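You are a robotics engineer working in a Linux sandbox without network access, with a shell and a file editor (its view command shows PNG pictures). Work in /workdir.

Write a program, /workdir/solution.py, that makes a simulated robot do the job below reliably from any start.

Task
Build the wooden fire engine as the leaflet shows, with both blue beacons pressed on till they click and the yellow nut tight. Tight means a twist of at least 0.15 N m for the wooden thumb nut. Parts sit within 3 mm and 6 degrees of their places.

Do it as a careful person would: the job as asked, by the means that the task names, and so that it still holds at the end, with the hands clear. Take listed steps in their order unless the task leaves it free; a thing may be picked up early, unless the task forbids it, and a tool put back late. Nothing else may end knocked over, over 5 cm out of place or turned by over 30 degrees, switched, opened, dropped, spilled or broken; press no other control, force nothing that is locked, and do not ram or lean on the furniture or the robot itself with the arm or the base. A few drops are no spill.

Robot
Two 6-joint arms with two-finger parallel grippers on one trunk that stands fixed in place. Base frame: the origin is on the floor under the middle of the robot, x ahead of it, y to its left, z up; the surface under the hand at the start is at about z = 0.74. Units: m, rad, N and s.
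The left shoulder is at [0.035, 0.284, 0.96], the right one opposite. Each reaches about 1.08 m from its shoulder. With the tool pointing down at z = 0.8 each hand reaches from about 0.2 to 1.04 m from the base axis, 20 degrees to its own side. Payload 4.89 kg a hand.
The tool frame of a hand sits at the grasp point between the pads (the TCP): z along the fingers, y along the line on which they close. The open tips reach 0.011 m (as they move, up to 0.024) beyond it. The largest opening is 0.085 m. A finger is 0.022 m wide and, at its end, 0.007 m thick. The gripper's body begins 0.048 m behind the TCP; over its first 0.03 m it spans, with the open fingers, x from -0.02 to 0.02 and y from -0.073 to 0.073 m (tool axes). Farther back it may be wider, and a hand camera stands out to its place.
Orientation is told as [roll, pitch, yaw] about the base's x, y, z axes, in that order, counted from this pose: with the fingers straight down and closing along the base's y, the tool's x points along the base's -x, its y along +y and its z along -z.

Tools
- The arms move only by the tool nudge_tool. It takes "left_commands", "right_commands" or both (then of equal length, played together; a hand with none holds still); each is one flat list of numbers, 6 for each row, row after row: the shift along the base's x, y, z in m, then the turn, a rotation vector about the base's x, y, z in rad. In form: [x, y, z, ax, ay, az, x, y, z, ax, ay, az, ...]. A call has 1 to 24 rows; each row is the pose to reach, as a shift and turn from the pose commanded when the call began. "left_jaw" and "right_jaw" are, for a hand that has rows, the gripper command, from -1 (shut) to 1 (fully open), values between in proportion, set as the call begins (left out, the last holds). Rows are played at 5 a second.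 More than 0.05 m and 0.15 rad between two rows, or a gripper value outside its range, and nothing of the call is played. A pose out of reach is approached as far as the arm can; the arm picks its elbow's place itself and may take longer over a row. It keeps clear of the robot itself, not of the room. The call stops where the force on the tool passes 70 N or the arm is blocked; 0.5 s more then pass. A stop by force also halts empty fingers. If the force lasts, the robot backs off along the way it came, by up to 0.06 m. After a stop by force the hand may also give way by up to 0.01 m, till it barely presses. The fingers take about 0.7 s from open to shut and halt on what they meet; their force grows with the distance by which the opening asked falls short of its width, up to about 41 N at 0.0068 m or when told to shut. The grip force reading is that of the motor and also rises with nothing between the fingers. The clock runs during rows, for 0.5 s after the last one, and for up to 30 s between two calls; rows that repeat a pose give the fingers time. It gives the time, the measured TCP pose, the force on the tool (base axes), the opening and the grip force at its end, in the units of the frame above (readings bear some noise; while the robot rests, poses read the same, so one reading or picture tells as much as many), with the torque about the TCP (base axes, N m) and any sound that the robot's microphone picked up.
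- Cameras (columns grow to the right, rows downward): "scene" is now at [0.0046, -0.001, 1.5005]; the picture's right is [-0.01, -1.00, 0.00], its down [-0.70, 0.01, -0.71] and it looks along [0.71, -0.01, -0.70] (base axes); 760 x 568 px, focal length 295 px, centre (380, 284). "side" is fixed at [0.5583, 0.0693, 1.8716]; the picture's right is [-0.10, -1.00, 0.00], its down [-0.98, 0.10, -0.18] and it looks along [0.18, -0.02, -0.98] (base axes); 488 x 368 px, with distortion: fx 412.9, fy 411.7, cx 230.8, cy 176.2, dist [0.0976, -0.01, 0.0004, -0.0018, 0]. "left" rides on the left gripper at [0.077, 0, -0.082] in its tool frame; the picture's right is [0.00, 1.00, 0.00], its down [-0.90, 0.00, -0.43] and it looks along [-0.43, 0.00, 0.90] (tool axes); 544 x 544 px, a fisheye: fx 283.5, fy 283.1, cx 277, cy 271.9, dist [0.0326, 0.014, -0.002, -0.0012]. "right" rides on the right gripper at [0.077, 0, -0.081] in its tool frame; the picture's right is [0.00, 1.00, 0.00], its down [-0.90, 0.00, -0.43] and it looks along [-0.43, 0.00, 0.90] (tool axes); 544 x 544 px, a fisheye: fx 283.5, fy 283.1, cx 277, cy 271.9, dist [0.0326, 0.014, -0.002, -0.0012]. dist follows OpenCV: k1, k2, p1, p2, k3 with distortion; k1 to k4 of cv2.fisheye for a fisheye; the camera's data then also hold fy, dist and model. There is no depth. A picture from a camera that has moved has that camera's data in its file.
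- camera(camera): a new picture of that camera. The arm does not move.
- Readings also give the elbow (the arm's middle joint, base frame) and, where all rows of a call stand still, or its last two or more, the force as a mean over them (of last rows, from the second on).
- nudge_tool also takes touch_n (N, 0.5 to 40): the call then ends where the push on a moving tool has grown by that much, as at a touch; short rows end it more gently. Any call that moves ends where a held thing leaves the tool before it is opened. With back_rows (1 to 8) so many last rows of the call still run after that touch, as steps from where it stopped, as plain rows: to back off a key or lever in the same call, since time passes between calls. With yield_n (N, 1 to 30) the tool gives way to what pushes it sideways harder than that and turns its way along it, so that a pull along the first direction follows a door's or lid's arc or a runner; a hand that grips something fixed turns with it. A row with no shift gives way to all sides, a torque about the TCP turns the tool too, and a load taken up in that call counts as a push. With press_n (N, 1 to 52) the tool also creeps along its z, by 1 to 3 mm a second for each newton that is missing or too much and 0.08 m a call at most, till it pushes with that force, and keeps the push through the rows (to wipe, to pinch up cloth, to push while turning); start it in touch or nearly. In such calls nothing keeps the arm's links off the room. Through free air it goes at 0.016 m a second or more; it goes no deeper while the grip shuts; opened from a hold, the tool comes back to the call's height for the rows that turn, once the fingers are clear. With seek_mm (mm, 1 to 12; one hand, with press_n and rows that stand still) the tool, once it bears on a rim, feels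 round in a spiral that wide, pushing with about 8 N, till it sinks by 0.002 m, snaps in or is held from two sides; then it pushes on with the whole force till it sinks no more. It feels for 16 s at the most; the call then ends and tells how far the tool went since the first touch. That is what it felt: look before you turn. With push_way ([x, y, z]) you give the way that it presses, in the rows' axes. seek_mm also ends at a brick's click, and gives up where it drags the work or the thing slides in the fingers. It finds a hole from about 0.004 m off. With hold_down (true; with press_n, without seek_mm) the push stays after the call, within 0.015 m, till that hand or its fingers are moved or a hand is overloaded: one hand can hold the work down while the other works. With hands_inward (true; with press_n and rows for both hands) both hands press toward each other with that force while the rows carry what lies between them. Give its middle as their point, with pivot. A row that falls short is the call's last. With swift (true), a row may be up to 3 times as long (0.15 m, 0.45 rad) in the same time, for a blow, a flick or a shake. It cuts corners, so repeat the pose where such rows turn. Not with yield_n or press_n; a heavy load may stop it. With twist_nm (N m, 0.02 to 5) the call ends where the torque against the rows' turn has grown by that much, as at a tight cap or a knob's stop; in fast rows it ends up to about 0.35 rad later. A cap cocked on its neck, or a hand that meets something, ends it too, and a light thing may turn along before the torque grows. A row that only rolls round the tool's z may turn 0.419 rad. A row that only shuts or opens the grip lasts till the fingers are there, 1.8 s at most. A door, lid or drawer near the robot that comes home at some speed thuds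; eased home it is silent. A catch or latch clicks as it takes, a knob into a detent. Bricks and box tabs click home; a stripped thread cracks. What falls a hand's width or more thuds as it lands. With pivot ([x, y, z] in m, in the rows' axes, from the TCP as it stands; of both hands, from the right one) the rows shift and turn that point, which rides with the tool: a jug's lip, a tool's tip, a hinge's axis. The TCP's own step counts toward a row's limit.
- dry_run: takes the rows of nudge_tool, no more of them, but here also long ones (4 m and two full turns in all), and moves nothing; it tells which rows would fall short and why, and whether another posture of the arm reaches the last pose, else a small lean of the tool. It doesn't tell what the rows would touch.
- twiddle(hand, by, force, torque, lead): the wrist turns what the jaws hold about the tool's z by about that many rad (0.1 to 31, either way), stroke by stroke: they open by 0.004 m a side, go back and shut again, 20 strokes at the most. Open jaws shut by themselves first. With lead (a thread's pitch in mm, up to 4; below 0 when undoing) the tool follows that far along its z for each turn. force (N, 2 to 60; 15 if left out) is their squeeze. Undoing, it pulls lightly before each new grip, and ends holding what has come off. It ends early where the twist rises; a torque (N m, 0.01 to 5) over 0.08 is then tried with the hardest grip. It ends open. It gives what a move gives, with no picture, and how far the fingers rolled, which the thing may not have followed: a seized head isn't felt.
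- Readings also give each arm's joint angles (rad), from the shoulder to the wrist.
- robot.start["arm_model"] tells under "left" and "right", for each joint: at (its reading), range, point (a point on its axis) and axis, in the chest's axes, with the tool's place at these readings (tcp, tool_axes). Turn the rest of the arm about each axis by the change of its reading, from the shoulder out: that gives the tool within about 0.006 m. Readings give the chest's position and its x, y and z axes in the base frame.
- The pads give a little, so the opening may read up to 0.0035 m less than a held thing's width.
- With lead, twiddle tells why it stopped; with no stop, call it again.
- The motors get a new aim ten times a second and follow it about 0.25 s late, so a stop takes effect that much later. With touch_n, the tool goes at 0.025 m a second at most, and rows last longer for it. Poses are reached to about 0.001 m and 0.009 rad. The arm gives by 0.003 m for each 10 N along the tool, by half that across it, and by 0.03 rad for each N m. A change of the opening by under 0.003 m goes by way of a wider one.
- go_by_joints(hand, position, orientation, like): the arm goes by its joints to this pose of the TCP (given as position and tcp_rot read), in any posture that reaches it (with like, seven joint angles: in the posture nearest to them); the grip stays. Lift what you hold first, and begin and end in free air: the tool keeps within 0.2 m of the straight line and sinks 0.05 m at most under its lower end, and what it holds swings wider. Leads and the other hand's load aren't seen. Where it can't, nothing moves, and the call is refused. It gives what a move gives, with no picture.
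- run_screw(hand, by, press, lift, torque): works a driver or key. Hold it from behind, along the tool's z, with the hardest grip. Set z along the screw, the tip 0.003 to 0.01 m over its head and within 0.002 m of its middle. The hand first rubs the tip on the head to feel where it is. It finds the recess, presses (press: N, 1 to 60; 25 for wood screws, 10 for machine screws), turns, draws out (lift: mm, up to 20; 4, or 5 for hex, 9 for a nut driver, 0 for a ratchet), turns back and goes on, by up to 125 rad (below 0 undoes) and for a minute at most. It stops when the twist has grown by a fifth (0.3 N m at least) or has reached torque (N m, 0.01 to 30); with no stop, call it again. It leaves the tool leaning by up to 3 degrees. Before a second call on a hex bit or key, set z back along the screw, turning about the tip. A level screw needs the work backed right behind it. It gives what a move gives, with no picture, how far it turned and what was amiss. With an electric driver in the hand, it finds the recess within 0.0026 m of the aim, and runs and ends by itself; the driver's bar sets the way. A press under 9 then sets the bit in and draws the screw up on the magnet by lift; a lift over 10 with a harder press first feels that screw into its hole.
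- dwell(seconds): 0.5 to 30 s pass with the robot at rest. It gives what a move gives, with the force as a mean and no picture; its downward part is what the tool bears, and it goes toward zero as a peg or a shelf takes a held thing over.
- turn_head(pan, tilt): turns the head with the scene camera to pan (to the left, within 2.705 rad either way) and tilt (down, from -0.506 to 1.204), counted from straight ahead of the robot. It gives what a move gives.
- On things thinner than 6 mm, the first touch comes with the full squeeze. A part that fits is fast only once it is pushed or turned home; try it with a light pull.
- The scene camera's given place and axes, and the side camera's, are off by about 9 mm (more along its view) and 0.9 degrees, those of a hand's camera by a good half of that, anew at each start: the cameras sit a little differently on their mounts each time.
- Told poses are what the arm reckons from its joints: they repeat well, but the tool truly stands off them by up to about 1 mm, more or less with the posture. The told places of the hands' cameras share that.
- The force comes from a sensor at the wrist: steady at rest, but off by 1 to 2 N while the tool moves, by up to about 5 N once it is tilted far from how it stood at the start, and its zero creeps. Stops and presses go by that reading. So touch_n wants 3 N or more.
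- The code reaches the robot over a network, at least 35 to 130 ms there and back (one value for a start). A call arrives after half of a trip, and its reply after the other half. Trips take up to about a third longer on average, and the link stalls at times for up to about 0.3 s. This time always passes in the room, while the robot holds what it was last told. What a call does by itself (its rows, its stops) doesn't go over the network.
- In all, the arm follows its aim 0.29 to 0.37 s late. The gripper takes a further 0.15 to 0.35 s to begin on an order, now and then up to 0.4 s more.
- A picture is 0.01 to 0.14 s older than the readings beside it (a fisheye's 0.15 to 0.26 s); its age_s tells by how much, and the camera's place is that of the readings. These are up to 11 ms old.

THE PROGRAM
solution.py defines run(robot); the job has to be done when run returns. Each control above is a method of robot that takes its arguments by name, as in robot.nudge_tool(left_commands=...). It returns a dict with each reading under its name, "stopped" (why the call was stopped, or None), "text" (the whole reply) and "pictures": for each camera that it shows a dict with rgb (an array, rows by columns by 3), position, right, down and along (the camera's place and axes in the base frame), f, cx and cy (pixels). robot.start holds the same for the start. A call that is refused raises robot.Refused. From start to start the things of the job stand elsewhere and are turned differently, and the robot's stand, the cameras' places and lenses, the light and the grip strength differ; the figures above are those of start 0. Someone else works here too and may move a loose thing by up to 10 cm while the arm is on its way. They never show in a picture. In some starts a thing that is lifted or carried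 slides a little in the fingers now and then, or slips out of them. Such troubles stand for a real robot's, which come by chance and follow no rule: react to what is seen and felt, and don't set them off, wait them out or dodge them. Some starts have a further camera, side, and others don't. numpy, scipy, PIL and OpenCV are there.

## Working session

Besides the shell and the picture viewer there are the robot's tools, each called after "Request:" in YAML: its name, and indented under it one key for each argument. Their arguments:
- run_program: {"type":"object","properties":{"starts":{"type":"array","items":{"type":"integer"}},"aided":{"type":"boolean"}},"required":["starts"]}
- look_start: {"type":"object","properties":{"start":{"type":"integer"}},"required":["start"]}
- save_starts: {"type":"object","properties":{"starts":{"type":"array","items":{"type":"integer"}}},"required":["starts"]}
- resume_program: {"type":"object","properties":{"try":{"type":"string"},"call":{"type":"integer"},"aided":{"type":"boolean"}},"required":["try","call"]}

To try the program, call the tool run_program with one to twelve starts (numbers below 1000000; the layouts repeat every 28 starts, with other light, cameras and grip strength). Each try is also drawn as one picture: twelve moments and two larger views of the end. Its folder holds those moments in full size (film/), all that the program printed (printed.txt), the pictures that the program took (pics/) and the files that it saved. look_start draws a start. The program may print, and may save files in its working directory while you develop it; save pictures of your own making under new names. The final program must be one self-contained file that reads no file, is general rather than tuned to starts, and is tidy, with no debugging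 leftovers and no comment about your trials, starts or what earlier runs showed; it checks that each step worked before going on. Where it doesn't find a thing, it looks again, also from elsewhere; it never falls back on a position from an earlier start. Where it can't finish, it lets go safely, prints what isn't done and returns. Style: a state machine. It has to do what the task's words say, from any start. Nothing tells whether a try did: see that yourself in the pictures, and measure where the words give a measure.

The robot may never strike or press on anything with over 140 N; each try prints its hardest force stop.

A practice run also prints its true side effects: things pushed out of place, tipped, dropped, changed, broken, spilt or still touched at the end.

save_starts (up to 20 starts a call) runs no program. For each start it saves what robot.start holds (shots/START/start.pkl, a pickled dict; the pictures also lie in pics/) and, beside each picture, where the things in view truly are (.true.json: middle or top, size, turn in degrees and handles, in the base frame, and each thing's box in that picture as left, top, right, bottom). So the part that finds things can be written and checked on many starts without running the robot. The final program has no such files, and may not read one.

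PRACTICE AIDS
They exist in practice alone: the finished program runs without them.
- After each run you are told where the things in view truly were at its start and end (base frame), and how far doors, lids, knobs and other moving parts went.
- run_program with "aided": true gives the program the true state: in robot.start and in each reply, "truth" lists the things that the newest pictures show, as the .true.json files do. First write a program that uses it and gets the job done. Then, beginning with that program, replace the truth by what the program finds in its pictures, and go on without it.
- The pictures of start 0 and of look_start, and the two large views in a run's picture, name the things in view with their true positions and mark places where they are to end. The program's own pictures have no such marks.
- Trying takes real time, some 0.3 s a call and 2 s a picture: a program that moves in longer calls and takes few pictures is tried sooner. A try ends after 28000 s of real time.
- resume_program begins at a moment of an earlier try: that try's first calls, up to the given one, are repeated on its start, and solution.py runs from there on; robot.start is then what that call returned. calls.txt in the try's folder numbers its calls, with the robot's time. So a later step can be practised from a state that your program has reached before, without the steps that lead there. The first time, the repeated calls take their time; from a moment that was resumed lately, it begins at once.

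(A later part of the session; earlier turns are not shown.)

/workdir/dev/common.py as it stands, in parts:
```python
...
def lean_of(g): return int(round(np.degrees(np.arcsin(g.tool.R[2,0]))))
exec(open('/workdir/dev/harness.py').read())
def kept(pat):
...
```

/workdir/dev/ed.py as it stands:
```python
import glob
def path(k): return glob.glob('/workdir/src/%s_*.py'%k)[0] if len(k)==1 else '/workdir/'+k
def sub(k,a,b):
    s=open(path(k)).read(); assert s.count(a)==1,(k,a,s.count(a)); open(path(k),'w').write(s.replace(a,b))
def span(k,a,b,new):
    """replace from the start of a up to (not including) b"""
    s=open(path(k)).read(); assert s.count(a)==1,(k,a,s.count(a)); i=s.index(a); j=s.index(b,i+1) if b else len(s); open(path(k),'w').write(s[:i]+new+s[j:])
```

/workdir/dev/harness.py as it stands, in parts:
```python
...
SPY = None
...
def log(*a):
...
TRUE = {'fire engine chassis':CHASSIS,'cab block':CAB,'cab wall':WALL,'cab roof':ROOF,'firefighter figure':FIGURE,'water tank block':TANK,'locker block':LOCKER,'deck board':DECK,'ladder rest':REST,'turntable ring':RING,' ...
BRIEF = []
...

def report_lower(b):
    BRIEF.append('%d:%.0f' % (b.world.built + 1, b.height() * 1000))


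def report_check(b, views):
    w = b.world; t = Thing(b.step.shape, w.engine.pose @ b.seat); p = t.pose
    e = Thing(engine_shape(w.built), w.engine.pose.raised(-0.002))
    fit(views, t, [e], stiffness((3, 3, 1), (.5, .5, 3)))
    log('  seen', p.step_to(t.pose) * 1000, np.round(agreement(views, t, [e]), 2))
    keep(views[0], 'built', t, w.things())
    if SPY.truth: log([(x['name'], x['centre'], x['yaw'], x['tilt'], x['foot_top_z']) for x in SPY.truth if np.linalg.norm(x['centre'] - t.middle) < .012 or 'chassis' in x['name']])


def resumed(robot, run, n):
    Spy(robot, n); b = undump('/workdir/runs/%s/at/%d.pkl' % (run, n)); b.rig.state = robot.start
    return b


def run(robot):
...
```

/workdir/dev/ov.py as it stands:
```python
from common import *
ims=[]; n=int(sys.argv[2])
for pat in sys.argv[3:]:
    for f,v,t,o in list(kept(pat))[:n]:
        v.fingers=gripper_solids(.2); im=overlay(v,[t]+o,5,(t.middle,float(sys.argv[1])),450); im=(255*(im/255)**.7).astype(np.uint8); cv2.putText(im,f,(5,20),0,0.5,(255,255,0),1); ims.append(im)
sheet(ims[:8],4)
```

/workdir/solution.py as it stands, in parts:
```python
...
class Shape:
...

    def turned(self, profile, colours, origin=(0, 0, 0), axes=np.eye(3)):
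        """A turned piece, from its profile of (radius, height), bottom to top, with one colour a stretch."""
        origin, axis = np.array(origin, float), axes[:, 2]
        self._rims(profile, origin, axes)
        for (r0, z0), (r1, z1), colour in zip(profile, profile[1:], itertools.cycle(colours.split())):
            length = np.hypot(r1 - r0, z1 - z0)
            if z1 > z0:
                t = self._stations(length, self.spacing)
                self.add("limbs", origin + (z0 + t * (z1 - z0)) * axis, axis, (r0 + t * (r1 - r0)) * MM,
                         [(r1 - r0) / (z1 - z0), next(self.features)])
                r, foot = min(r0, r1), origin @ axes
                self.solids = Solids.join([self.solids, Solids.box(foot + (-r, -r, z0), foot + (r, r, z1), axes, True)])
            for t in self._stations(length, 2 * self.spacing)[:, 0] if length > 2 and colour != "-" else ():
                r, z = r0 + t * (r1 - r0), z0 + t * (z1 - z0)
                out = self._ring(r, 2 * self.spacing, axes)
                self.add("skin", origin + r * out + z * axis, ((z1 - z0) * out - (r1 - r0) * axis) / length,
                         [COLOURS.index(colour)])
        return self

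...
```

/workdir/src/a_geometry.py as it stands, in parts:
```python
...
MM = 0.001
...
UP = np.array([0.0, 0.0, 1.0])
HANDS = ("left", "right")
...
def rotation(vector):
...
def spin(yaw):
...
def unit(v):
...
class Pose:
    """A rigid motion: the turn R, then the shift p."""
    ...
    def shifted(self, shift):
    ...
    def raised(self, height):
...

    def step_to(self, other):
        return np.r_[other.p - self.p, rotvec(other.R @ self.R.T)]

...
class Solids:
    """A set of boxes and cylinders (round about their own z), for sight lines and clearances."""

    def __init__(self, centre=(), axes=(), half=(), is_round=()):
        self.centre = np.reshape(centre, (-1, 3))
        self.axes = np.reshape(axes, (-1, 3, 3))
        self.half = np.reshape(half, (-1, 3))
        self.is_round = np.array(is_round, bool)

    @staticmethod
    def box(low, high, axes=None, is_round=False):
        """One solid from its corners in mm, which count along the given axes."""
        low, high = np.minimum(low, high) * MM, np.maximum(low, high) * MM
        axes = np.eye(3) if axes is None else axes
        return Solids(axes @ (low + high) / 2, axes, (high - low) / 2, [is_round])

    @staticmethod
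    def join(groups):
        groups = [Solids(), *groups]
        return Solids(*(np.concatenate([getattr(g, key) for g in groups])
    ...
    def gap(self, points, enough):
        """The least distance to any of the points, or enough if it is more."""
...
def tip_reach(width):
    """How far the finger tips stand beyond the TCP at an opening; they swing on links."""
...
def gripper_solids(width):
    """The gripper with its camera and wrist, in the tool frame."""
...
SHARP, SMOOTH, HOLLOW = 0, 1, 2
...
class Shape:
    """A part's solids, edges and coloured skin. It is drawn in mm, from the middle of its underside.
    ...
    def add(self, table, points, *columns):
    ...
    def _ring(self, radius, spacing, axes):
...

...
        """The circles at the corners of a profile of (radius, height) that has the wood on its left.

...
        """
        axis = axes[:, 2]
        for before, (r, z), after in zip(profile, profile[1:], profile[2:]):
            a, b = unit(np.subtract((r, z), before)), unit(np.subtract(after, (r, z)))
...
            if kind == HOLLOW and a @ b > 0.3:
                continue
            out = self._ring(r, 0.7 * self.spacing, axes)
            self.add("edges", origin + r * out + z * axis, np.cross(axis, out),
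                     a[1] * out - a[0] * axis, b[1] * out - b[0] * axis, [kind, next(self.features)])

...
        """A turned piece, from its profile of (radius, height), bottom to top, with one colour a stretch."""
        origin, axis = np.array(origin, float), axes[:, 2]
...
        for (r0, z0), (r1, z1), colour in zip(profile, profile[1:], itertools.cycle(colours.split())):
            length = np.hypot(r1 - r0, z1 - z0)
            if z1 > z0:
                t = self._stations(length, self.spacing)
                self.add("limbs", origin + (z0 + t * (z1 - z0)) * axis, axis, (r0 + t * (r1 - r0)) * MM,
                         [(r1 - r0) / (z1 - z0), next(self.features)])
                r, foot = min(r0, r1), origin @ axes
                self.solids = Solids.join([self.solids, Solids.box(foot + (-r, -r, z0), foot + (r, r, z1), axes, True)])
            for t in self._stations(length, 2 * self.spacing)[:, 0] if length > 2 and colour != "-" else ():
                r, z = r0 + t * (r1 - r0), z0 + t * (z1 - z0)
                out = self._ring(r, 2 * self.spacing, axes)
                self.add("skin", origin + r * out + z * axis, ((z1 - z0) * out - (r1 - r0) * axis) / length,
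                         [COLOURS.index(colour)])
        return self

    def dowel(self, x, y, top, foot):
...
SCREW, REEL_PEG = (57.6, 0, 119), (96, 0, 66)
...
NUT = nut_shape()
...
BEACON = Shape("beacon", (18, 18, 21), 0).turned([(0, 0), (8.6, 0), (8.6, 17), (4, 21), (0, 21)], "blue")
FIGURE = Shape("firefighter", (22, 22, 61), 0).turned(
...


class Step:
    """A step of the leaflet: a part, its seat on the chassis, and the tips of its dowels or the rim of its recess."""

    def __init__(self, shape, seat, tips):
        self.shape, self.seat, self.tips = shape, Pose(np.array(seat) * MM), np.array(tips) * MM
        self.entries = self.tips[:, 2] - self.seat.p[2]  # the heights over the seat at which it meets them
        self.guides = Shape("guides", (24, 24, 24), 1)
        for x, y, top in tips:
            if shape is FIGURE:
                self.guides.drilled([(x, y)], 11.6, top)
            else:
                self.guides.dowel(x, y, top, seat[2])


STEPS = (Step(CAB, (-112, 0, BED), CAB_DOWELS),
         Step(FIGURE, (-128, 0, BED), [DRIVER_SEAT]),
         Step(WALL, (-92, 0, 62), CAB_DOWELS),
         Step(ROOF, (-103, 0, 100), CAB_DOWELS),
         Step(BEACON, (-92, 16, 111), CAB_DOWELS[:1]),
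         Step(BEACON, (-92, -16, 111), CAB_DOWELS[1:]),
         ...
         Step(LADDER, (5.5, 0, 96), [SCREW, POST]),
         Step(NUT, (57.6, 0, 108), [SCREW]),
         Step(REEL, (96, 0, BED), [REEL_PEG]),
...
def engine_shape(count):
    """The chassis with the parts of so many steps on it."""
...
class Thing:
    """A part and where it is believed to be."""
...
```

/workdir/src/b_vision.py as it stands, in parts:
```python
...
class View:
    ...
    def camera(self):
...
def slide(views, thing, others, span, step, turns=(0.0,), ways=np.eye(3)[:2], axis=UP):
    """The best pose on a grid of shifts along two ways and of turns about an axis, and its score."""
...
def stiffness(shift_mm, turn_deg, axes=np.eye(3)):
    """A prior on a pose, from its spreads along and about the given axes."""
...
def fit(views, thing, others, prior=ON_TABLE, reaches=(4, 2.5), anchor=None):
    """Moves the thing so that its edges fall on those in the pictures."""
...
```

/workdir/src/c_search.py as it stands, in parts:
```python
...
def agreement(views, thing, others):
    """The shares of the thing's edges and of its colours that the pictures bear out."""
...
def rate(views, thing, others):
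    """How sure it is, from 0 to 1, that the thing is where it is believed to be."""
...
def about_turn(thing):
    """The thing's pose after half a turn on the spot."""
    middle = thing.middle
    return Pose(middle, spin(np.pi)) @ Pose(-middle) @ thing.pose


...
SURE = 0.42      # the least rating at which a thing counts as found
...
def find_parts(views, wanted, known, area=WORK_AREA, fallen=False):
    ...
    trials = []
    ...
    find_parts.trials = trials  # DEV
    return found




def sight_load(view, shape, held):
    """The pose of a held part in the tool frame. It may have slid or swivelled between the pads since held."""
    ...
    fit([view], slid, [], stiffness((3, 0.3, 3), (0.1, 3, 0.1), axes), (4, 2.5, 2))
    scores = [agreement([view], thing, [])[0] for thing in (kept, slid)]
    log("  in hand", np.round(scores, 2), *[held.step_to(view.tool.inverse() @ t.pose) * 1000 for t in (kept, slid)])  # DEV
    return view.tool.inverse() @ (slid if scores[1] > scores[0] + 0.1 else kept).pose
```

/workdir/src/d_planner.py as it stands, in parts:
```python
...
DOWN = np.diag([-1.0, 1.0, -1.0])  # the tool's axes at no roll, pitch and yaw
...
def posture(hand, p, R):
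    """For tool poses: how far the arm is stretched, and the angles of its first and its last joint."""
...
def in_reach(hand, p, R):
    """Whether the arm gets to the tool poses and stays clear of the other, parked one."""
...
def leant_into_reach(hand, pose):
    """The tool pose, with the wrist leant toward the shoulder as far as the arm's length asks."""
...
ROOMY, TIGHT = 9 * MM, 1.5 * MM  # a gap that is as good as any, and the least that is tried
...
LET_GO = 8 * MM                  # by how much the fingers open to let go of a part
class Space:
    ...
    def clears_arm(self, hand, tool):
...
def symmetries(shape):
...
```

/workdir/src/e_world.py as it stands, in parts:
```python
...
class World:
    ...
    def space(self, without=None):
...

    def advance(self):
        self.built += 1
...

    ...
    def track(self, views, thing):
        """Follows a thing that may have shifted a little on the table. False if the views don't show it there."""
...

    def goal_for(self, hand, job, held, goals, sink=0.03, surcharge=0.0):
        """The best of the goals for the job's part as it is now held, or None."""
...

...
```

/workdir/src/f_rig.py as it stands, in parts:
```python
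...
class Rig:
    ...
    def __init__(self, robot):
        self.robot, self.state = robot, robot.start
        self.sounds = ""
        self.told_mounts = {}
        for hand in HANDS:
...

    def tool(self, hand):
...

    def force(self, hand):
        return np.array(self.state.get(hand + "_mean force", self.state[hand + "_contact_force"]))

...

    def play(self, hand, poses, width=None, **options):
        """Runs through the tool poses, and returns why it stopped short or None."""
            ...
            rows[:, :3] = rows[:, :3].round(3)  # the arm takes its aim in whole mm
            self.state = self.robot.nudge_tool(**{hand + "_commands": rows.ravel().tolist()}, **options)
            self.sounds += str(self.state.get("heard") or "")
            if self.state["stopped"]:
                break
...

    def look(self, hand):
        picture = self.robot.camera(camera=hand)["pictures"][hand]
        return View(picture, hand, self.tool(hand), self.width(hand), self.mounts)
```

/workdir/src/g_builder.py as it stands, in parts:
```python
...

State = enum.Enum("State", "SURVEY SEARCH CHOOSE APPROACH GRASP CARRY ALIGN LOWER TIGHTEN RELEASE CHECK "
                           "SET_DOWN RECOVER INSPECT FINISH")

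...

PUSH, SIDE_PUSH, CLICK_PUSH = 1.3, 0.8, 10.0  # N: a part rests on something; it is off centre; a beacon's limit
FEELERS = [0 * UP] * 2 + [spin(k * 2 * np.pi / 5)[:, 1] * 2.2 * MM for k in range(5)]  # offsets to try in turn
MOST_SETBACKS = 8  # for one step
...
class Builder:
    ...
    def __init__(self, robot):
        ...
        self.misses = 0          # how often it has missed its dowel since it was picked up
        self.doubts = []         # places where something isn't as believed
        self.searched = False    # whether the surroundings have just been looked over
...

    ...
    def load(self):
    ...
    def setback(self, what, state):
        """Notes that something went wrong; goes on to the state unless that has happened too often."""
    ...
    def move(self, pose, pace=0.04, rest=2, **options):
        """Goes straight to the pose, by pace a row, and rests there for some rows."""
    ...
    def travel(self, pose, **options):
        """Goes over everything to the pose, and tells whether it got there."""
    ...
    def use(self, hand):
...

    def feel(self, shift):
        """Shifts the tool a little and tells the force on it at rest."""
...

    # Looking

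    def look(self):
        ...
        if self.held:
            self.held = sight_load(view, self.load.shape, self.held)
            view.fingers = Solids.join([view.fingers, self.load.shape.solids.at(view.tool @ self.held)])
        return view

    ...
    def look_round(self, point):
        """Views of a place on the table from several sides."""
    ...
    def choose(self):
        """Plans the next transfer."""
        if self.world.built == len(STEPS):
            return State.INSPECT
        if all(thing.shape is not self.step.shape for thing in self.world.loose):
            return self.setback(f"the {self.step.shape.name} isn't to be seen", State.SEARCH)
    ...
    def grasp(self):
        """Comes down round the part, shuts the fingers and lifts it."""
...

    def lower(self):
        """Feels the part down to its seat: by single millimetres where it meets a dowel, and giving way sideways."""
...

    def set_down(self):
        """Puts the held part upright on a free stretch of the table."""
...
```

View /workdir/dev/m.png

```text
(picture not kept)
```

```bash
cd /workdir/dev; export OMP_NUM_THREADS=1; python - <<'E'
from ed import *
span('a','    def _rims(','    def turned(','''    def _rims(self, profile, origin, axes, painted=()):
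        """The circles at the corners of a profile of (radius, height) that has the wood on its left.

        At the painted ones the colour changes, so they show however blunt they are.
        """
        axis = axes[:, 2]
        for before, (r, z), after in zip(profile, profile[1:], profile[2:]):
            a, b = unit(np.subtract((r, z), before)), unit(np.subtract(after, (r, z)))
            kind = SHARP if z in painted else HOLLOW if a[0] * b[1] < a[1] * b[0] else SMOOTH if a @ b > 0.3 else SHARP
            if kind == HOLLOW and a @ b > 0.3:
                continue
            out = self._ring(r, 0.7 * self.spacing, axes)
            self.add("edges", origin + r * out + z * axis, np.cross(axis, out),
                     a[1] * out - a[0] * axis, b[1] * out - b[0] * axis, [kind, next(self.features)])

''')
sub('a','def turned(self, profile, colours, origin=(0, 0, 0), axes=np.eye(3)):','def turned(self, profile, colours, origin=(0, 0, 0), axes=np.eye(3), painted=()):')
sub('a','        self._rims(profile, origin, axes)\n','        self._rims(profile, origin, axes, painted)\n')
span('a','FIGURE = Shape(','\n\nclass Step','''FIGURE = Shape("firefighter", (22, 22, 61), 0).turned(
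    [(0, 0), (9.7, 0), (10.5, 0.8), (10.5, 24.5), (10.5, 29.2), (10.5, 33), (7, 37), (9, 39), (9, 50), (11, 50),
     (11, 51.2), (8.5, 55), (7.5, 58), (4, 61), (0, 61)],
    "black - black yellow black - - wood - - yellow yellow yellow yellow", painted=(24.5, 29.2))
''')
E
cd ..; for r in 26 3; do ./lg 014_start$r 2 | grep -E 'JOB|in hand|^ h |jaw.: -1' | paste -sd'|' | cut -c1-2200; echo; done; cd dev; python ov.py 0.04 4 '014_start26/views/*_[le]*firef' '014_start3/views/*_[le]*firef'
```

```text
JOB firefighter left seat cost 0.8 lean/cant [10. -0.] tool [0. 1.21 53.91] open 0.038 slide [0. 0. 0.] goal [0.86 0.15 0.78]|#80 197.8 l rows5 {'left_jaw': -1.0} [0.758 0.4495 0.7945] [-0.005 0.167 1.314] M [-0.24 0.33 -0.25] w 0.0211 23.8 | in hand [0.53 0.59] [-0.71 -0.07 -0.14 -0. 1.5 -0. ] [-6.75 -0.06 -11.66 -0.05 -305.01 -0.01]| in hand [0.55 0.67] [-0.04 0.08 -0.02 0.03 1.2 0. ] [3.94 0.13 -1.45 0.46 45.77 0.07]| h 27.7 [0.01 -0.33 0.02]| h 27.5 [-0.24 -0.37 2.06]| in hand [0.52 0.63] [0.01 -0.04 0. 0.02 0.08 0. ] [-8.44 -0.23 8.96 -0.26 -215.16 -0.06]| in hand [0.56 0.64] [-0.03 -0. -0.01 0.01 0.1 0. ] [8.78 0.02 -9.07 1.2 218.78 0.27]| h 28.4 [-0.02 -0.2 0.33]| h 27.2 [0.05 -0.18 0.37]| h 26.2 [0.07 0.06 0.29]| h 25.3 [-0.07 -0.1 0.31]| h 24.2 [-0.03 -0.1 0.33]| h 23.1 [0.24 0.02 0.36]| h 16.0 [0.44 -0.09 2.56]| in hand [0.5 0.43] [0.57 -0.07 0.2 -0.01 -0.29 -0. ] [-6.43 0.19 -11.01 0.33 -44.65 0.12]| in hand [0.57 0.61] [0.09 0. 0.03 0.02 -0.23 0.01] [8.05 0.1 -8.87 1.11 223. 0.25]| h 28.5 [-0.16 -0.14 0.22]| h 27.5 [-0.02 -0.04 0.15]| h 26.3 [0.02 0.07 0.21]| h 25.5 [0.1 0.1 0.24]| h 24.4 [0.21 0.31 0.17]| h 23.4 [0.29 0.15 0.13]| h 15.2 [-0.03 -0.03 0.53]| h 5.7 [-0.23 -0.33 2.49]| in hand [0.6 0.59] [0.61 0.03 0.22 0.03 -0.42 0.01] [6.75 0.28 -8.63 0.51 209.68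 0.12]| in hand [0.65 0.59] [0.11 0.04 0.04 0.02 -0.34 0.01] [8.47 0.18 -9.02 0.95 244.52 0.2 ]| h 28.1 [0.15 0.07 -0.13]| h 27.2 [0.19 0.1 -0.08]| h 25.9 [0.33 0.02 -0.03]| h 25.1 [-0.02 0.15 -0.1 ]| h 24.0 [0.18 0.25 0.05]| h 23.0 [0.04 0.04 -0. ]| h 5.0 [-0.24 -0.04 2.06]| in hand [0.52 0.38] [0.25 0.38 0.09 0.05 -0.32 0.02] [-7.35 0.1 -11.7 0.29 -42.93 0.11]| in hand [0.65 0.68] [0.01 -0.26 0. -0. -0.35 -0. ] [8.97 -0.21 -9.23 1.21 257.97 0.26]| h 27.6 [-0.06 0.03 -0.06]| h 26.6 [-0.06 -0.01 0.06]| h 25.6 [-0.1 -0.05 0.01]| h 24.4 [0.05 -0.21 0.12]| h 23.5 [-0.05 -0.1 0.17]| h 22.3 [0.1 -0.27 0.05]| h 16.0 [0.33 0.08 1.23]| h 6.0 [0.04 -0.3 2.45]| in hand [0.61 0.38] [0.1 -0.04 0.04 0.03 -0.35 0.01] [-6.95 -0.13 -12.7 -0.31 -50.06 -0.11]| in hand [0.64 0.66] [-0.13 -0.07 -0.05 0. -0.38 0. ] [7.84 -0.1 -9.35 1.16 239.39 0.24]| h 27.3 [-0.11 -0.2 -0.11]| h 26.3 [0.02 0.07 -0.04]| h 25.2 [0.1

JOB firefighter left seat cost 0.9 lean/cant [10. 0.] tool [0. 1.21 53.91] open 0.038 slide [0. 0. 0.] goal [0.86 0. 0.78]|#99 246.0 l rows5 {'left_jaw': -1.0} [0.7961 0.0057 0.7944] [-0.002 0.169 -3.142] M [0.56 0.22 0.54] w 0.0215 36.8 | in hand [0.58 0.58] [-0.65 0.44 -0.12 0.01 0.92 0. ] [-18.53 0.27 -6.53 0.38 -381.24 0.15]| in hand [0.55 0.67] [-0.13 0.2 -0.03 0.02 0.42 0. ] [3.78 -0.22 -2.8 0.12 24.48 0.02]| h 29.0 [0.04 -0.15 2.23]|JOB firefighter left seat cost 0.8 lean/cant [10. 0.] tool [0. 1.21 53.91] open 0.038 slide [0. 0. 0.] goal [0.86 0. 0.78]|#122 298.6 l rows5 {'left_jaw': -1.0} [0.6988 -0.0146 0.795] [0.0 0.173 1.834] M [0.2 0.56 1.81] w 0.0211 35.9 | in hand [0.54 0.6 ] [-0.11 0.18 -0.03 -0.02 0.86 -0. ] [-17.42 0.27 -6.05 0.37 -366.87 0.14]| in hand [0.56 0.69] [-0.02 0.38 -0.01 -0. 0.72 -0. ] [3.8 0.04 -2.76 -0.1 27.41 -0.01]| h 28.0 [0.02 -0.07 0. ]| h 27.0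 [0.49 -0.24 0.64]| h 26.1 [0. 0.18 -0.08]| h 25.2 [0.07 0.08 -0.02]| h 24.0 [-0.19 -0.16 -0.14]| h 23.3 [0.04 -0.17 -0.24]| h 3.5 [-0.14 -0.28 2.13]|JOB firefighter left seat cost 0.8 lean/cant [10. 0.] tool [0. 1.21 53.91] open 0.038 slide [0. 0. 0.] goal [0.86 0. 0.78]|#149 355.5 l rows5 {'left_jaw': -1.0} [0.6984 -0.0168 0.7942] [-0.007 0.178 1.834] M [0.07 0.28 0.76] w 0.0215 36.4 | in hand [0.57 0.6 ] [-0.53 0.3 -0.11 0.03 1.06 0. ] [-20.07 0.38 -2.68 0.46 -345.02 0.16]| in hand [0.54 0.66] [-0.03 0.15 -0.01 -0.01 0.68 -0. ] [4.36 -0.04 -2.51 0.15 39.46 0.02]| h 28.8 [-0.3 0.12 0.88]| h 28.7 [-0.33 0.23 3.71]|JOB firefighter left seat cost 0.8 lean/cant [10. 0.] tool [0. 1.21 53.91] open 0.038 slide [0. 0. 0.] goal [0.86 0.01 0.78]|#171 401.1 l rows5 {'left_jaw': -1.0} [0.6993 -0.0169 0.7951] [0.0 0.178 1.846] M [0.45 0.95 2.1] w 0.0211 36.7 | in hand [0.56 0.56] [-0.25 0.39 -0.06 0.01 1.11 0. ] [-17.79 0.18 -6.4 0.27 -373.93 0.1 ]| in hand [0.56 0.64] [-0.13 0.06 -0.03 0. 0.55 0. ] [4.75 -0.29 -5.45 -0.41 -4.63 -0.07]| h 28.0 [0.14 -0.03 -0.05]| h 28.0 [0.24 -0.04 -0.21]| h 26.2 [0.17 -0.46 0.05]| h 25.4 [0.08 -0.23 0.01]| h 24.2 [0.07 -0.06 0.48]| h 23.0 [0.21 -0.06 0.32]| h 3.0 [0.08 0.02 0.14]| h 1.6 [0.04 -0.17 0.12]| h 0.6 [-0.09 -0.16 0.29]| h 0.1 [-0.1 -0.2 1.32]
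/workdir/src/a_geometry.py:185: RuntimeWarning: invalid value encountered in sqrt
  return np.sqrt(0.05715 ** 2 - (width / 2 - 0.0054) ** 2) - 0.0325
```

View /workdir/dev/m.png

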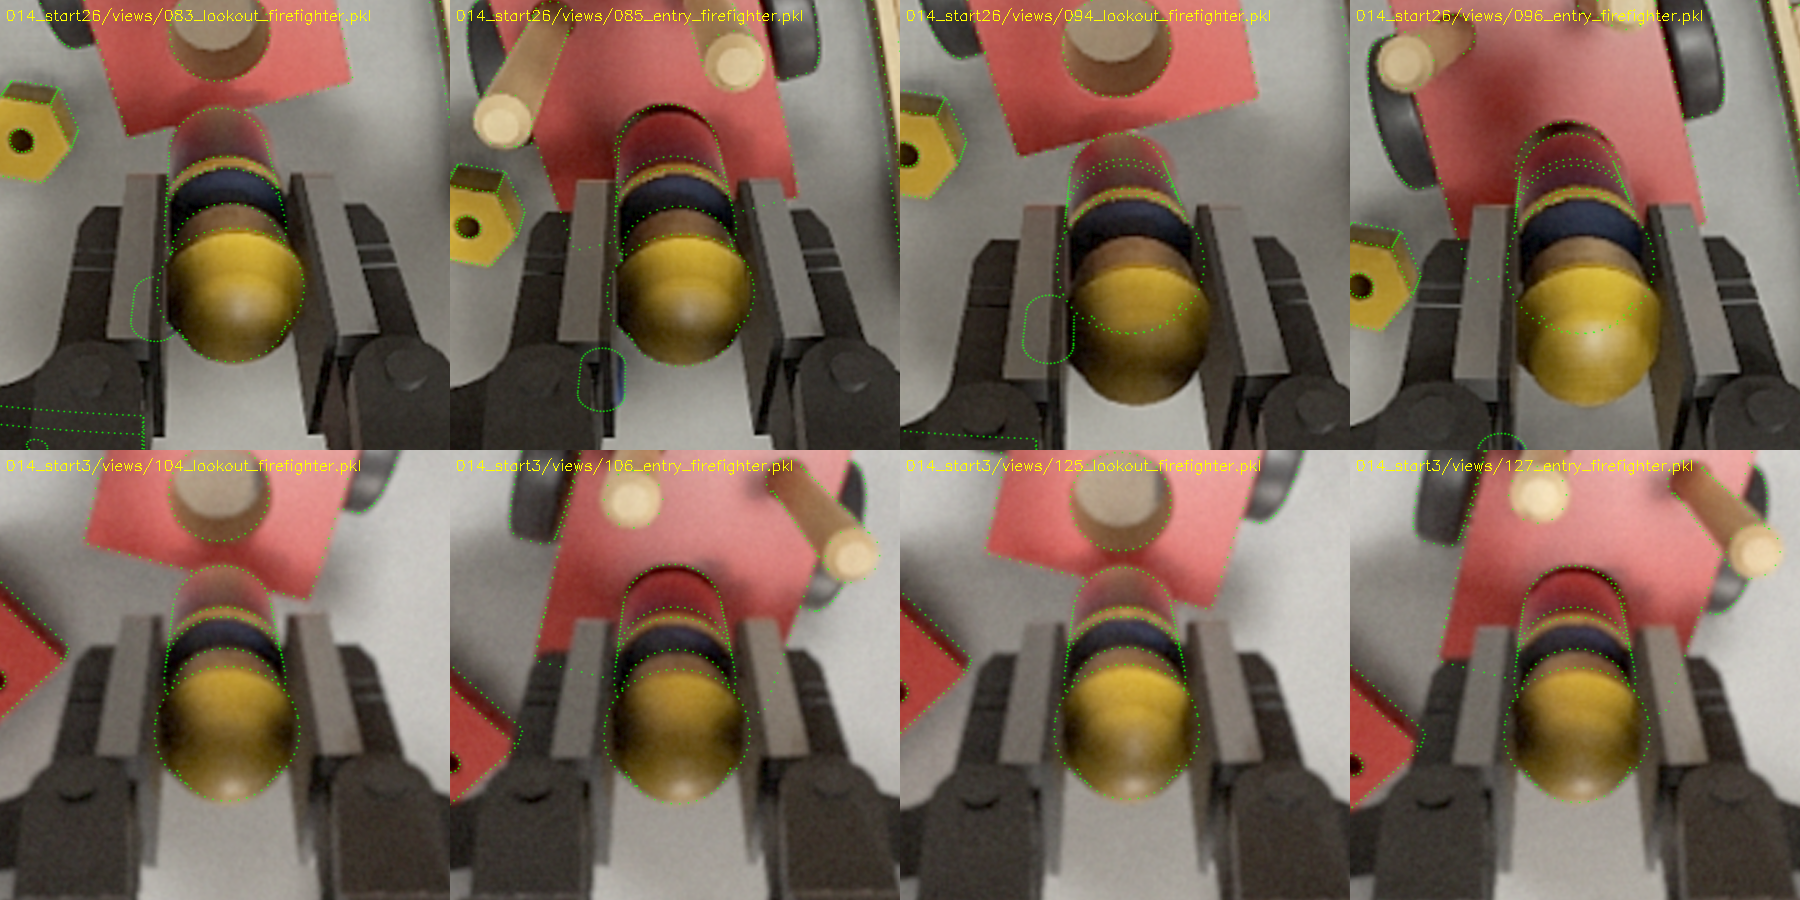

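```bash
cd /workdir; grep -ho "'heard'.*" runs/01[4-7]*/log.txt | sort | uniq -c; cd dev; export OMP_NUM_THREADS=1; python - <<'E'
from ed import *
# geometry
sub('a','''    """A step of the leaflet: a part, its seat on the chassis, and the tips of its dowels or the rim of its recess."""

    def __init__(self, shape, seat, tips):
        self.shape, self.seat, self.tips = shape, Pose(np.array(seat) * MM), np.array(tips) * MM
''','''    """A step of the leaflet: a part, its seat on the chassis, and the tips of its dowels or the rim of its recess.

    perch: how high over its seat the part comes to rest by itself.
    """

    def __init__(self, shape, seat, tips, perch=0):
        self.shape, self.seat, self.tips, self.perch = shape, Pose(np.array(seat) * MM), np.array(tips) * MM, perch * MM
''')
sub('a','Step(NUT, (57.6, 0, 108), [SCREW])','Step(NUT, (57.6, 0, 108), [SCREW], perch=7)')
sub('a','FIGURE = Shape("firefighter", (22, 22, 61), 0)','FIGURE = Shape("firefighter", (21.5, 21.5, 61), 0)')
sub('a','''
    @staticmethod
    def box(''','''
    @staticmethod
    def box(''')
sub('a','''    def step_to(self, other):''','''    def swung(self, angle, point):
        """Turned about the vertical through the point."""
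        return Pose(point + spin(angle) @ (self.p - point), spin(angle) @ self.R)

    def step_to(self, other):''')
sub('c','''    middle = thing.middle
    return Pose(middle, spin(np.pi)) @ Pose(-middle) @ thing.pose
''','''    return thing.pose.swung(np.pi, thing.middle)
''')
sub('c','''    return found




def sight_load''','''    return found


def sight_load''')
sub('c','scores = [agreement([view], thing, [])[0] for thing in (kept, slid)]','scores = [rate([view], thing, []) for thing in (kept, slid)]')
sub('c','scores[0] + 0.1 else','scores[0] + 0.12 else')

# planner
open(path('d'),'a').write('''

PITCH, NOTCH = 1.25 * MM, np.radians(5)  # the thread's pitch, and the step by which the nut is turned


def stroke(nut, space):
    """A hand and its tool poses, a notch apart, that grip the nut by two flats and turn it as far as it goes."""
    best = (None, [])
    for lean in np.radians([0, 5, 10, 20, 30, 40]):
        R = rotation([0, lean, 0]) @ DOWN
        tip = np.array([-0.006 * np.tan(lean), 0, 0.004 + 0.011 * np.sin(lean)])
        grip = Pose(R=spin(np.pi / 2)) @ Pose(tip - tip_reach(NUT.size[0]) * R[:, 2], R)
        for hand, start in itertools.product(HANDS, symmetries(NUT)):
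            def free(tool, hand=hand):
                return (in_reach(hand, tool.p, tool.R) and space.clears_arm(hand, tool)
                        and space.gap(gripper_solids(NUT.size[0] + LET_GO), tool) > TIGHT)

            turns = (Pose(-UP * PITCH * k * NOTCH / (2 * np.pi), spin(-k * NOTCH)) for k in range(72))
            poses = list(itertools.takewhile(free, (nut @ start @ turn @ grip for turn in turns)))
            best = (hand, poses) if len(poses) > len(best[1]) else best
        if len(best[1]) * NOTCH > 2:
            break
    return best
''')

# world
sub('e','''    def goal_for(self''','''    def on_seat(self, views, step, height=0.0):
        """The pose of the step's part if the views show it at that height over its seat, else None."""
        others = [Thing(other.shape, self.engine.pose @ other.seat.raised(-2 * MM))
                  for other in STEPS[:self.built] if other is not step]
        seat = self.engine.pose @ step.seat.raised(height)
        part = Thing(step.shape, seat)
        if step.shape is NUT:
            seat = part.pose = slide(views, part, others, MM, MM, np.radians(np.arange(0, 60, 3)))[1]
        fit(views, part, others, stiffness((1, 1, 1), (0.5, 0.5, 2)))
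        error = seat.step_to(part.pose)
        log("  on seat", step.shape.name, error * 1000, np.round(agreement(views, part, others), 2))  # DEV
        in_place = np.linalg.norm(error[:3]) < 3 * MM and np.linalg.norm(error[3:]) < np.radians(6)
        return part.pose if in_place and rate(views, part, others) > SURE else None

    def goal_for(self''')

# rig
sub('f','''        self.sounds = ""
''','''        self.clicks = 0  # how many beacons have been heard to click on and not to come off
''')
span('f','    def force(self','    def play(self','''    def sensor(self, hand):
        return self.tool(hand)(-0.14 * UP)

    def wrench(self, hand):
        """The mean force on the tool, and the torque about the sensor."""
        force, lever_arm = self.state[hand + "_contact_force"], self.tool(hand).p - self.sensor(hand)
        torque = self.state[hand + "_ft_torque"] + np.cross(lever_arm, force)
        return np.r_[self.state.get(hand + "_mean force", force), torque]

    def contact(self, hand, point, tare):
        """The force at the point and the twist about the vertical that explain the wrench beyond the tare.

        The sensor's torques are far steadier than its forces, and weigh more.
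        """
        effects = np.c_[np.eye(4)[:, :3], np.vstack([np.cross(point - self.sensor(hand), np.eye(3)), UP])]
        weights = np.repeat([1, 30], 3)
        found = np.linalg.lstsq((effects * weights).T, (self.wrench(hand) - tare) * weights, rcond=None)[0]
        return found[:3], found[3]

    def listen(self, reply):
        heard = str(reply.get("heard"))
        self.clicks += heard.count("snap") - heard.count("pop")
        return reply

''')
sub('f','''            self.state = self.robot.nudge_tool(**{hand + "_commands": rows.ravel().tolist()}, **options)
            self.sounds += str(self.state.get("heard") or "")
''','''            self.state = self.listen(self.robot.nudge_tool(**{hand + "_commands": rows.ravel().tolist()}, **options))
''')
sub('f','picture = self.robot.camera(camera=hand)["pictures"][hand]\n        return','picture = self.listen(self.robot.camera(camera=hand))["pictures"][hand]\n        return')

# builder
sub('g','''"SURVEY SEARCH CHOOSE APPROACH GRASP CARRY ALIGN LOWER TIGHTEN RELEASE CHECK "
                           "SET_DOWN RECOVER INSPECT FINISH")''','''"SURVEY SEARCH CHOOSE APPROACH GRASP CARRY ALIGN LOWER RELEASE CHECK PRESS SCREW "
                           "SET_DOWN RECOVER INSPECT FINISH")''')
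sub('g','''PUSH, SIDE_PUSH, CLICK_PUSH = 1.3, 0.8, 10.0  # N: a part rests on something; it is off centre; a beacon's limit
''','''SIDE_PUSH, CLICK_PUSH = 0.6, 9.0  # N: a part is off centre; the most that a beacon is pressed with
BEARING, TIGHTENED = 0.06, 0.22   # N m: the nut has come down on the ladder; it is tight with a margin
''')
span('g','    def feel(self','    # Looking','''    def feel(self, pose):
        """Goes to a pose close by and tells the wrench at rest."""
        self.play([pose] * 5)
        return self.rig.wrench(self.hand)

''')
span('g','    def lower(self','    def set_down(self','''    def give_way(self, tare):
        """Yields to what pushes the part sideways or twists it, and tells the upward push that is left."""
        met = self.step.entries > min(self.height() - 2 * MM, self.step.entries.max() - MM)
        point = self.world.engine.pose(self.step.tips[met].mean(0))
        point[2] = (self.tool @ self.held).p[2]
        for attempt in range(3):
            push, twist = self.rig.contact(self.hand, point, tare)
            log("  h %.1f" % (self.height() * 1000) if not attempt else "    gave", push, "%.2f" % twist)  # DEV
            if attempt == 2 or self.height() < self.step.perch + MM or self.clicked():
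                break
            if attempt == 0 and met.sum() > 1 and abs(twist) > 0.04:
                self.feel(self.tool.swung(np.radians(0.5) * np.sign(twist), point))
            elif np.linalg.norm(push[:2]) > SIDE_PUSH:
                self.feel(self.tool.shifted(unit(push * (1, 1, 0)) * MM))
            else:
                break
        return push[2]

    def clicked(self):
        """Whether the part in hand is a beacon that has just clicked on."""
        return self.step.shape is BEACON and self.rig.clicks > len(self.world.beacons())

    def lower(self):
        """Feels the part down to its seat, by single millimetres where it meets a dowel."""
        step = self.step
        levels = np.r_[step.entries, step.perch, -0.01]
        overhang = np.linalg.norm((self.world.engine.pose(step.tips) - self.tool.p)[:, :2], axis=1).max()
        most = 1.3 if overhang > 0.035 else 2.2  # a harder push would swivel the part between the pads
        tare = self.feel(self.tool)
        for _ in range(50):
            clear = self.height() - levels[levels < self.height() + 2.5 * MM].max()
            if clear > 4 * MM and not self.move(self.tool.raised(2 * MM - clear), 0.002, 0, touch_n=4):
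                wrench = self.feel(self.tool)
            else:
                wrench = self.feel(self.tool.raised(-MM))
            if np.linalg.norm((wrench - tare)[3:]) < 0.035 and np.linalg.norm((wrench - tare)[:3]) < 0.8:
                tare[:3] = wrench[:3]
            presses = step.shape is BEACON and self.height() < step.entries[0] - 3 * MM
            if self.give_way(tare) > (CLICK_PUSH if presses else most) or self.clicked() or self.height() < -5 * MM:
                break
        report_lower(self)  # DEV
        if self.clicked() or self.height() < max(step.perch + 2.2 * MM, step.entries.min() - 5 * MM):
            return State.RELEASE
        self.move(self.tool.raised(step.entries.max() + 6 * MM - self.height()), 0.004)
        self.misses += 1
        if self.misses < len(FEELERS):
            return State.CARRY
        return self.setback(f"the {self.load.shape.name} won't go on", State.SET_DOWN)

    def withdraw(self, opening):
        """Opens the fingers and takes them up clear of the engine."""
        self.held = None
        self.play([self.tool] * 4, width=opening)
        self.move(leant_into_reach(self.hand, self.tool.raised(self.step.entries.max() + 0.012)), 0.012, 0)
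        self.move(leant_into_reach(self.hand, self.tool.raised(0.03)), 0.015)

    def release(self):
        """Lets go of the seated part."""
        self.withdraw(self.job.grasp.width + LET_GO)
        return State.CHECK

    def check(self):
        """Makes sure by sight that the part is on its seat."""
        world, step, views = self.world, self.step, [self.look()]
        report_check(self, views)  # DEV
        place, height = world.engine.pose(step.seat.p), max(step.perch - self.turned * PITCH / (2 * np.pi), 0)
        self.seen = world.track(views, world.engine) and world.on_seat(views, step, height)
        if not self.seen:
            views += self.look_round(place)
            self.seen = world.track(views, world.engine) and world.on_seat(views, step, height)
        if not self.seen:
            self.doubts.append(place)
            return self.setback(f"the {step.shape.name} isn't on its seat", State.SEARCH)
        if step.shape is NUT and not self.tight:
            return State.SCREW
        world.advance()
        return State.CHOOSE

    def press(self):
        """Presses the beacons home with the shut finger tips."""
        for top in self.world.beacons():
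            self.use(min(HANDS, key=lambda hand: posture(hand, top, DOWN)[0]))
            R = leant_into_reach(self.hand, Pose(top + 0.05 * UP, DOWN)).R
            pose = Pose(top - tip_reach(0) * R[:, 2], R)
            if self.rig.clicks < len(self.world.beacons()) and self.travel(pose.raised(0.02), width=0):
                self.move(pose.raised(-6 * MM), MM, 0, touch_n=CLICK_PUSH)
                self.move(self.tool.raised(0.02), 0.004)
        if self.rig.clicks < len(self.world.beacons()):
            return self.setback("a beacon hasn't clicked", State.CHOOSE)
        return State.CHOOSE

    def screw(self):
        """Turns the nut by one stroke: briskly while it runs free, notch by notch once it bears."""
        axis, opening = self.world.engine.pose(self.step.seat.p), NUT.size[0] + 0.014
        hand, poses = stroke(Pose(axis, spin(self.seen.yaw)), self.world.space())
        self.use(hand or self.hand)
        if not hand or not self.travel(leant_into_reach(hand, poses[0].raised(0.035)), width=opening):
            return self.setback("no hand gets at the nut", State.CHECK)
        self.move(poses[0], 0.004, touch_n=5)
        tare, twists, k, sink = self.feel(poses[0]), [0.0], 0, 0.0
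        self.play([self.tool] * 5, width=0)
        while k + 1 < len(poses) and not self.tight and sum(twist > BEARING for twist in twists) < 10:
            rows = poses[k + 1:k + 2 if twists[-1] > BEARING else k + 25]
            self.play([pose.raised(-sink) for pose in rows], twist_nm=BEARING + 0.02)
            k += 1 + int(np.argmin([np.linalg.norm(self.tool.step_to(pose)[3:]) for pose in rows]))
            self.feel(poses[k].raised(-sink))
            push, twist = self.rig.contact(hand, axis + 0.01 * UP, tare)
            log("  notch", k, push, "%.3f" % twist)  # DEV
            twists.append(twist)
            sink += MM * (twist > BEARING and push[2] < 2.5)  # a light press keeps the engine from turning along
            self.tight = twist > TIGHTENED or min(twists[-3:]) > TIGHTENED - 0.04
        self.turned += k * NOTCH
        BRIEF.append("T%.2f" % twists[-1])  # DEV
        self.withdraw(opening)
        if not self.tight and (k + 1 < len(poses) or self.turned * PITCH / (2 * np.pi) > 2 * self.step.perch):
            return self.setback("the nut doesn't come tight", State.CHECK)
        return State.CHECK

''')
sub('g','''        self.doubts = []  ''','''        self.seen = None         # the pose in which the last check found the part
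        self.turned = 0.0        # how far the nut has been turned
        self.tight = False       # whether it is tight
        self.doubts = []  ''')
sub('g','''        """Plans the next transfer."""
''','''        """Plans the next transfer."""
        if self.rig.clicks < len(self.world.beacons()):
            return State.PRESS
''')
sub('e','''    def advance(self):''','''    def beacons(self):
        """The tops of the beacons that have been put on."""
        return [self.engine.pose(step.seat(UP * BEACON.size[2])) for step in STEPS[:self.built] if step.shape is BEACON]

    def advance(self):''')
sub('dev/harness.py','''    w = b.world; t = Thing(b.step.shape, w.engine.pose @ b.seat); p = t.pose
    e = Thing(engine_shape(w.built), w.engine.pose.raised(-0.002))
    fit(views, t, [e], stiffness((3, 3, 1), (.5, .5, 3)))
    log('  seen', p.step_to(t.pose) * 1000, np.round(agreement(views, t, [e]), 2))
''','''    w = b.world; t = Thing(b.step.shape, w.engine.pose @ b.step.seat)
''')
sub('dev/harness.py','''b.rig.state = robot.start
''','''b.rig.state = robot.start
    for k, v in dict(seen=None, turned=0.0, tight=False).items(): b.__dict__.setdefault(k, v)
    b.rig.__dict__.setdefault('clicks', len(b.world.beacons()))
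''')
sub('dev/harness.py','''def report_lower(b):''','''def report_hand(b, before):
    if not SPY.truth: return
    t = Thing(b.load.shape, b.tool @ b.held)
    c = [x for x in SPY.truth if TRUE.get(x['name']) is t.shape and np.linalg.norm(x['centre'] - t.middle) < .03]
    for x in c[:1]:
        e = (x['centre'] - t.middle) * 1000; e0 = (x['centre'] - Thing(t.shape, b.tool @ before).middle) * 1000
        log('  truly', e0.round(1), '->', e.round(1), 'tilt', x['tilt'], '%.1f' % np.degrees(t.pose.tilt))
        if max(np.abs(e0).max(), np.abs(e).max()) > 2 or x['tilt'] > 1: BRIEF.append('slid%s%s/%d' % (e0.round().astype(int), e.round().astype(int), x['tilt']))


def report_lower(b):''')
sub('g','''            self.held = sight_load(view, self.load.shape, self.held)
''','''            before = self.held  # DEV
            self.held = sight_load(view, self.load.shape, self.held)
            report_hand(self, before)  # DEV
''')
E
cd ..; ./mk 014_start26 594
```

```text
      4 'heard': 'snap'}
```

Request:
resume_program:
  try: "014_start26"
  call: 594
  aided: true

```text
start 26: the program ran to its end; ended at 1673 s after 206 calls; force stops 0; side effects: none; picture: runs/019_start26/film.png
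truly, at the start (base frame, m): fire engine chassis middle [0.865, 0.03, 0.808], turned -90.0 degrees; cab block middle [0.672, 0.134, 0.753], turned -165.0 degrees; cab wall middle [0.928, 0.456, 0.759], turned -74.0 degrees; cab roof middle [0.98, 0.341, 0.745], turned -17.0 degrees; firefighter figure middle [0.759, 0.447, 0.77], turned -151.0 degrees; firefighter figure middle [0.952, 0.043, 0.77], turned 158.0 degrees; water tank block middle [0.996, -0.268, 0.758], turned -123.0 degrees; locker block middle [0.768, -0.417, 0.758], turned 30.0 degrees; deck board middle [0.726, -0.076, 0.745], turned -13.0 degrees; ladder rest middle [0.707, 0.355, 0.747], turned 61.0 degrees; turntable ring middle [0.706, -0.22, 0.747], turned 167.0 degrees; toy ladder middle [0.778, 0.198, 0.746], turned 90.0 degrees; hose reel middle [0.729, 0.029, 0.753], turned -171.0 degrees; blue beacon middle [0.915, 0.263, 0.75], turned -26.0 degrees; blue beacon middle [0.699, 0.234, 0.75], turned 153.0 degrees; wooden thumb nut middle [0.936, 0.184, 0.748], turned -54.0 degrees
truly, at the end (base frame, m): fire engine chassis middle [0.863, 0.042, 0.808], turned -91.0 degrees; cab block middle [0.864, 0.15, 0.789], turned -91.0 degrees; cab wall middle [0.864, 0.13, 0.821], turned -91.0 degrees; cab roof middle [0.864, 0.14, 0.845], turned -91.0 degrees; firefighter figure middle [0.864, 0.165, 0.806], turned -170.0 degrees; firefighter figure middle [0.861, -0.093, 0.792], turned 81.0 degrees; water tank block middle [0.863, 0.066, 0.794], turned -91.0 degrees; locker block middle [0.863, -0.001, 0.794], turned 89.0 degrees; deck board middle [0.863, 0.033, 0.817], turned 89.0 degrees; ladder rest middle [0.863, 0.084, 0.829], turned 89.0 degrees; turntable ring middle [0.862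, -0.02, 0.829], turned 172.0 degrees; toy ladder middle [0.863, 0.032, 0.842], turned 89.0 degrees; hose reel middle [0.862, -0.057, 0.789], turned -171.0 degrees; blue beacon middle [0.848, 0.13, 0.862], turned -28.0 degrees; blue beacon middle [0.88, 0.129, 0.862], turned 154.0 degrees; wooden thumb nut middle [0.862, -0.019, 0.856], turned 11.0 degrees
The fire engine is built.
13:7 T0.00 T-0.04 T0.02 T-0.02 T-0.00 T-0.03 T0.01 T0.26 14:0 slid[ 0 -2  0][ 0 -2  0]/0 15:-6 cpu 13
```

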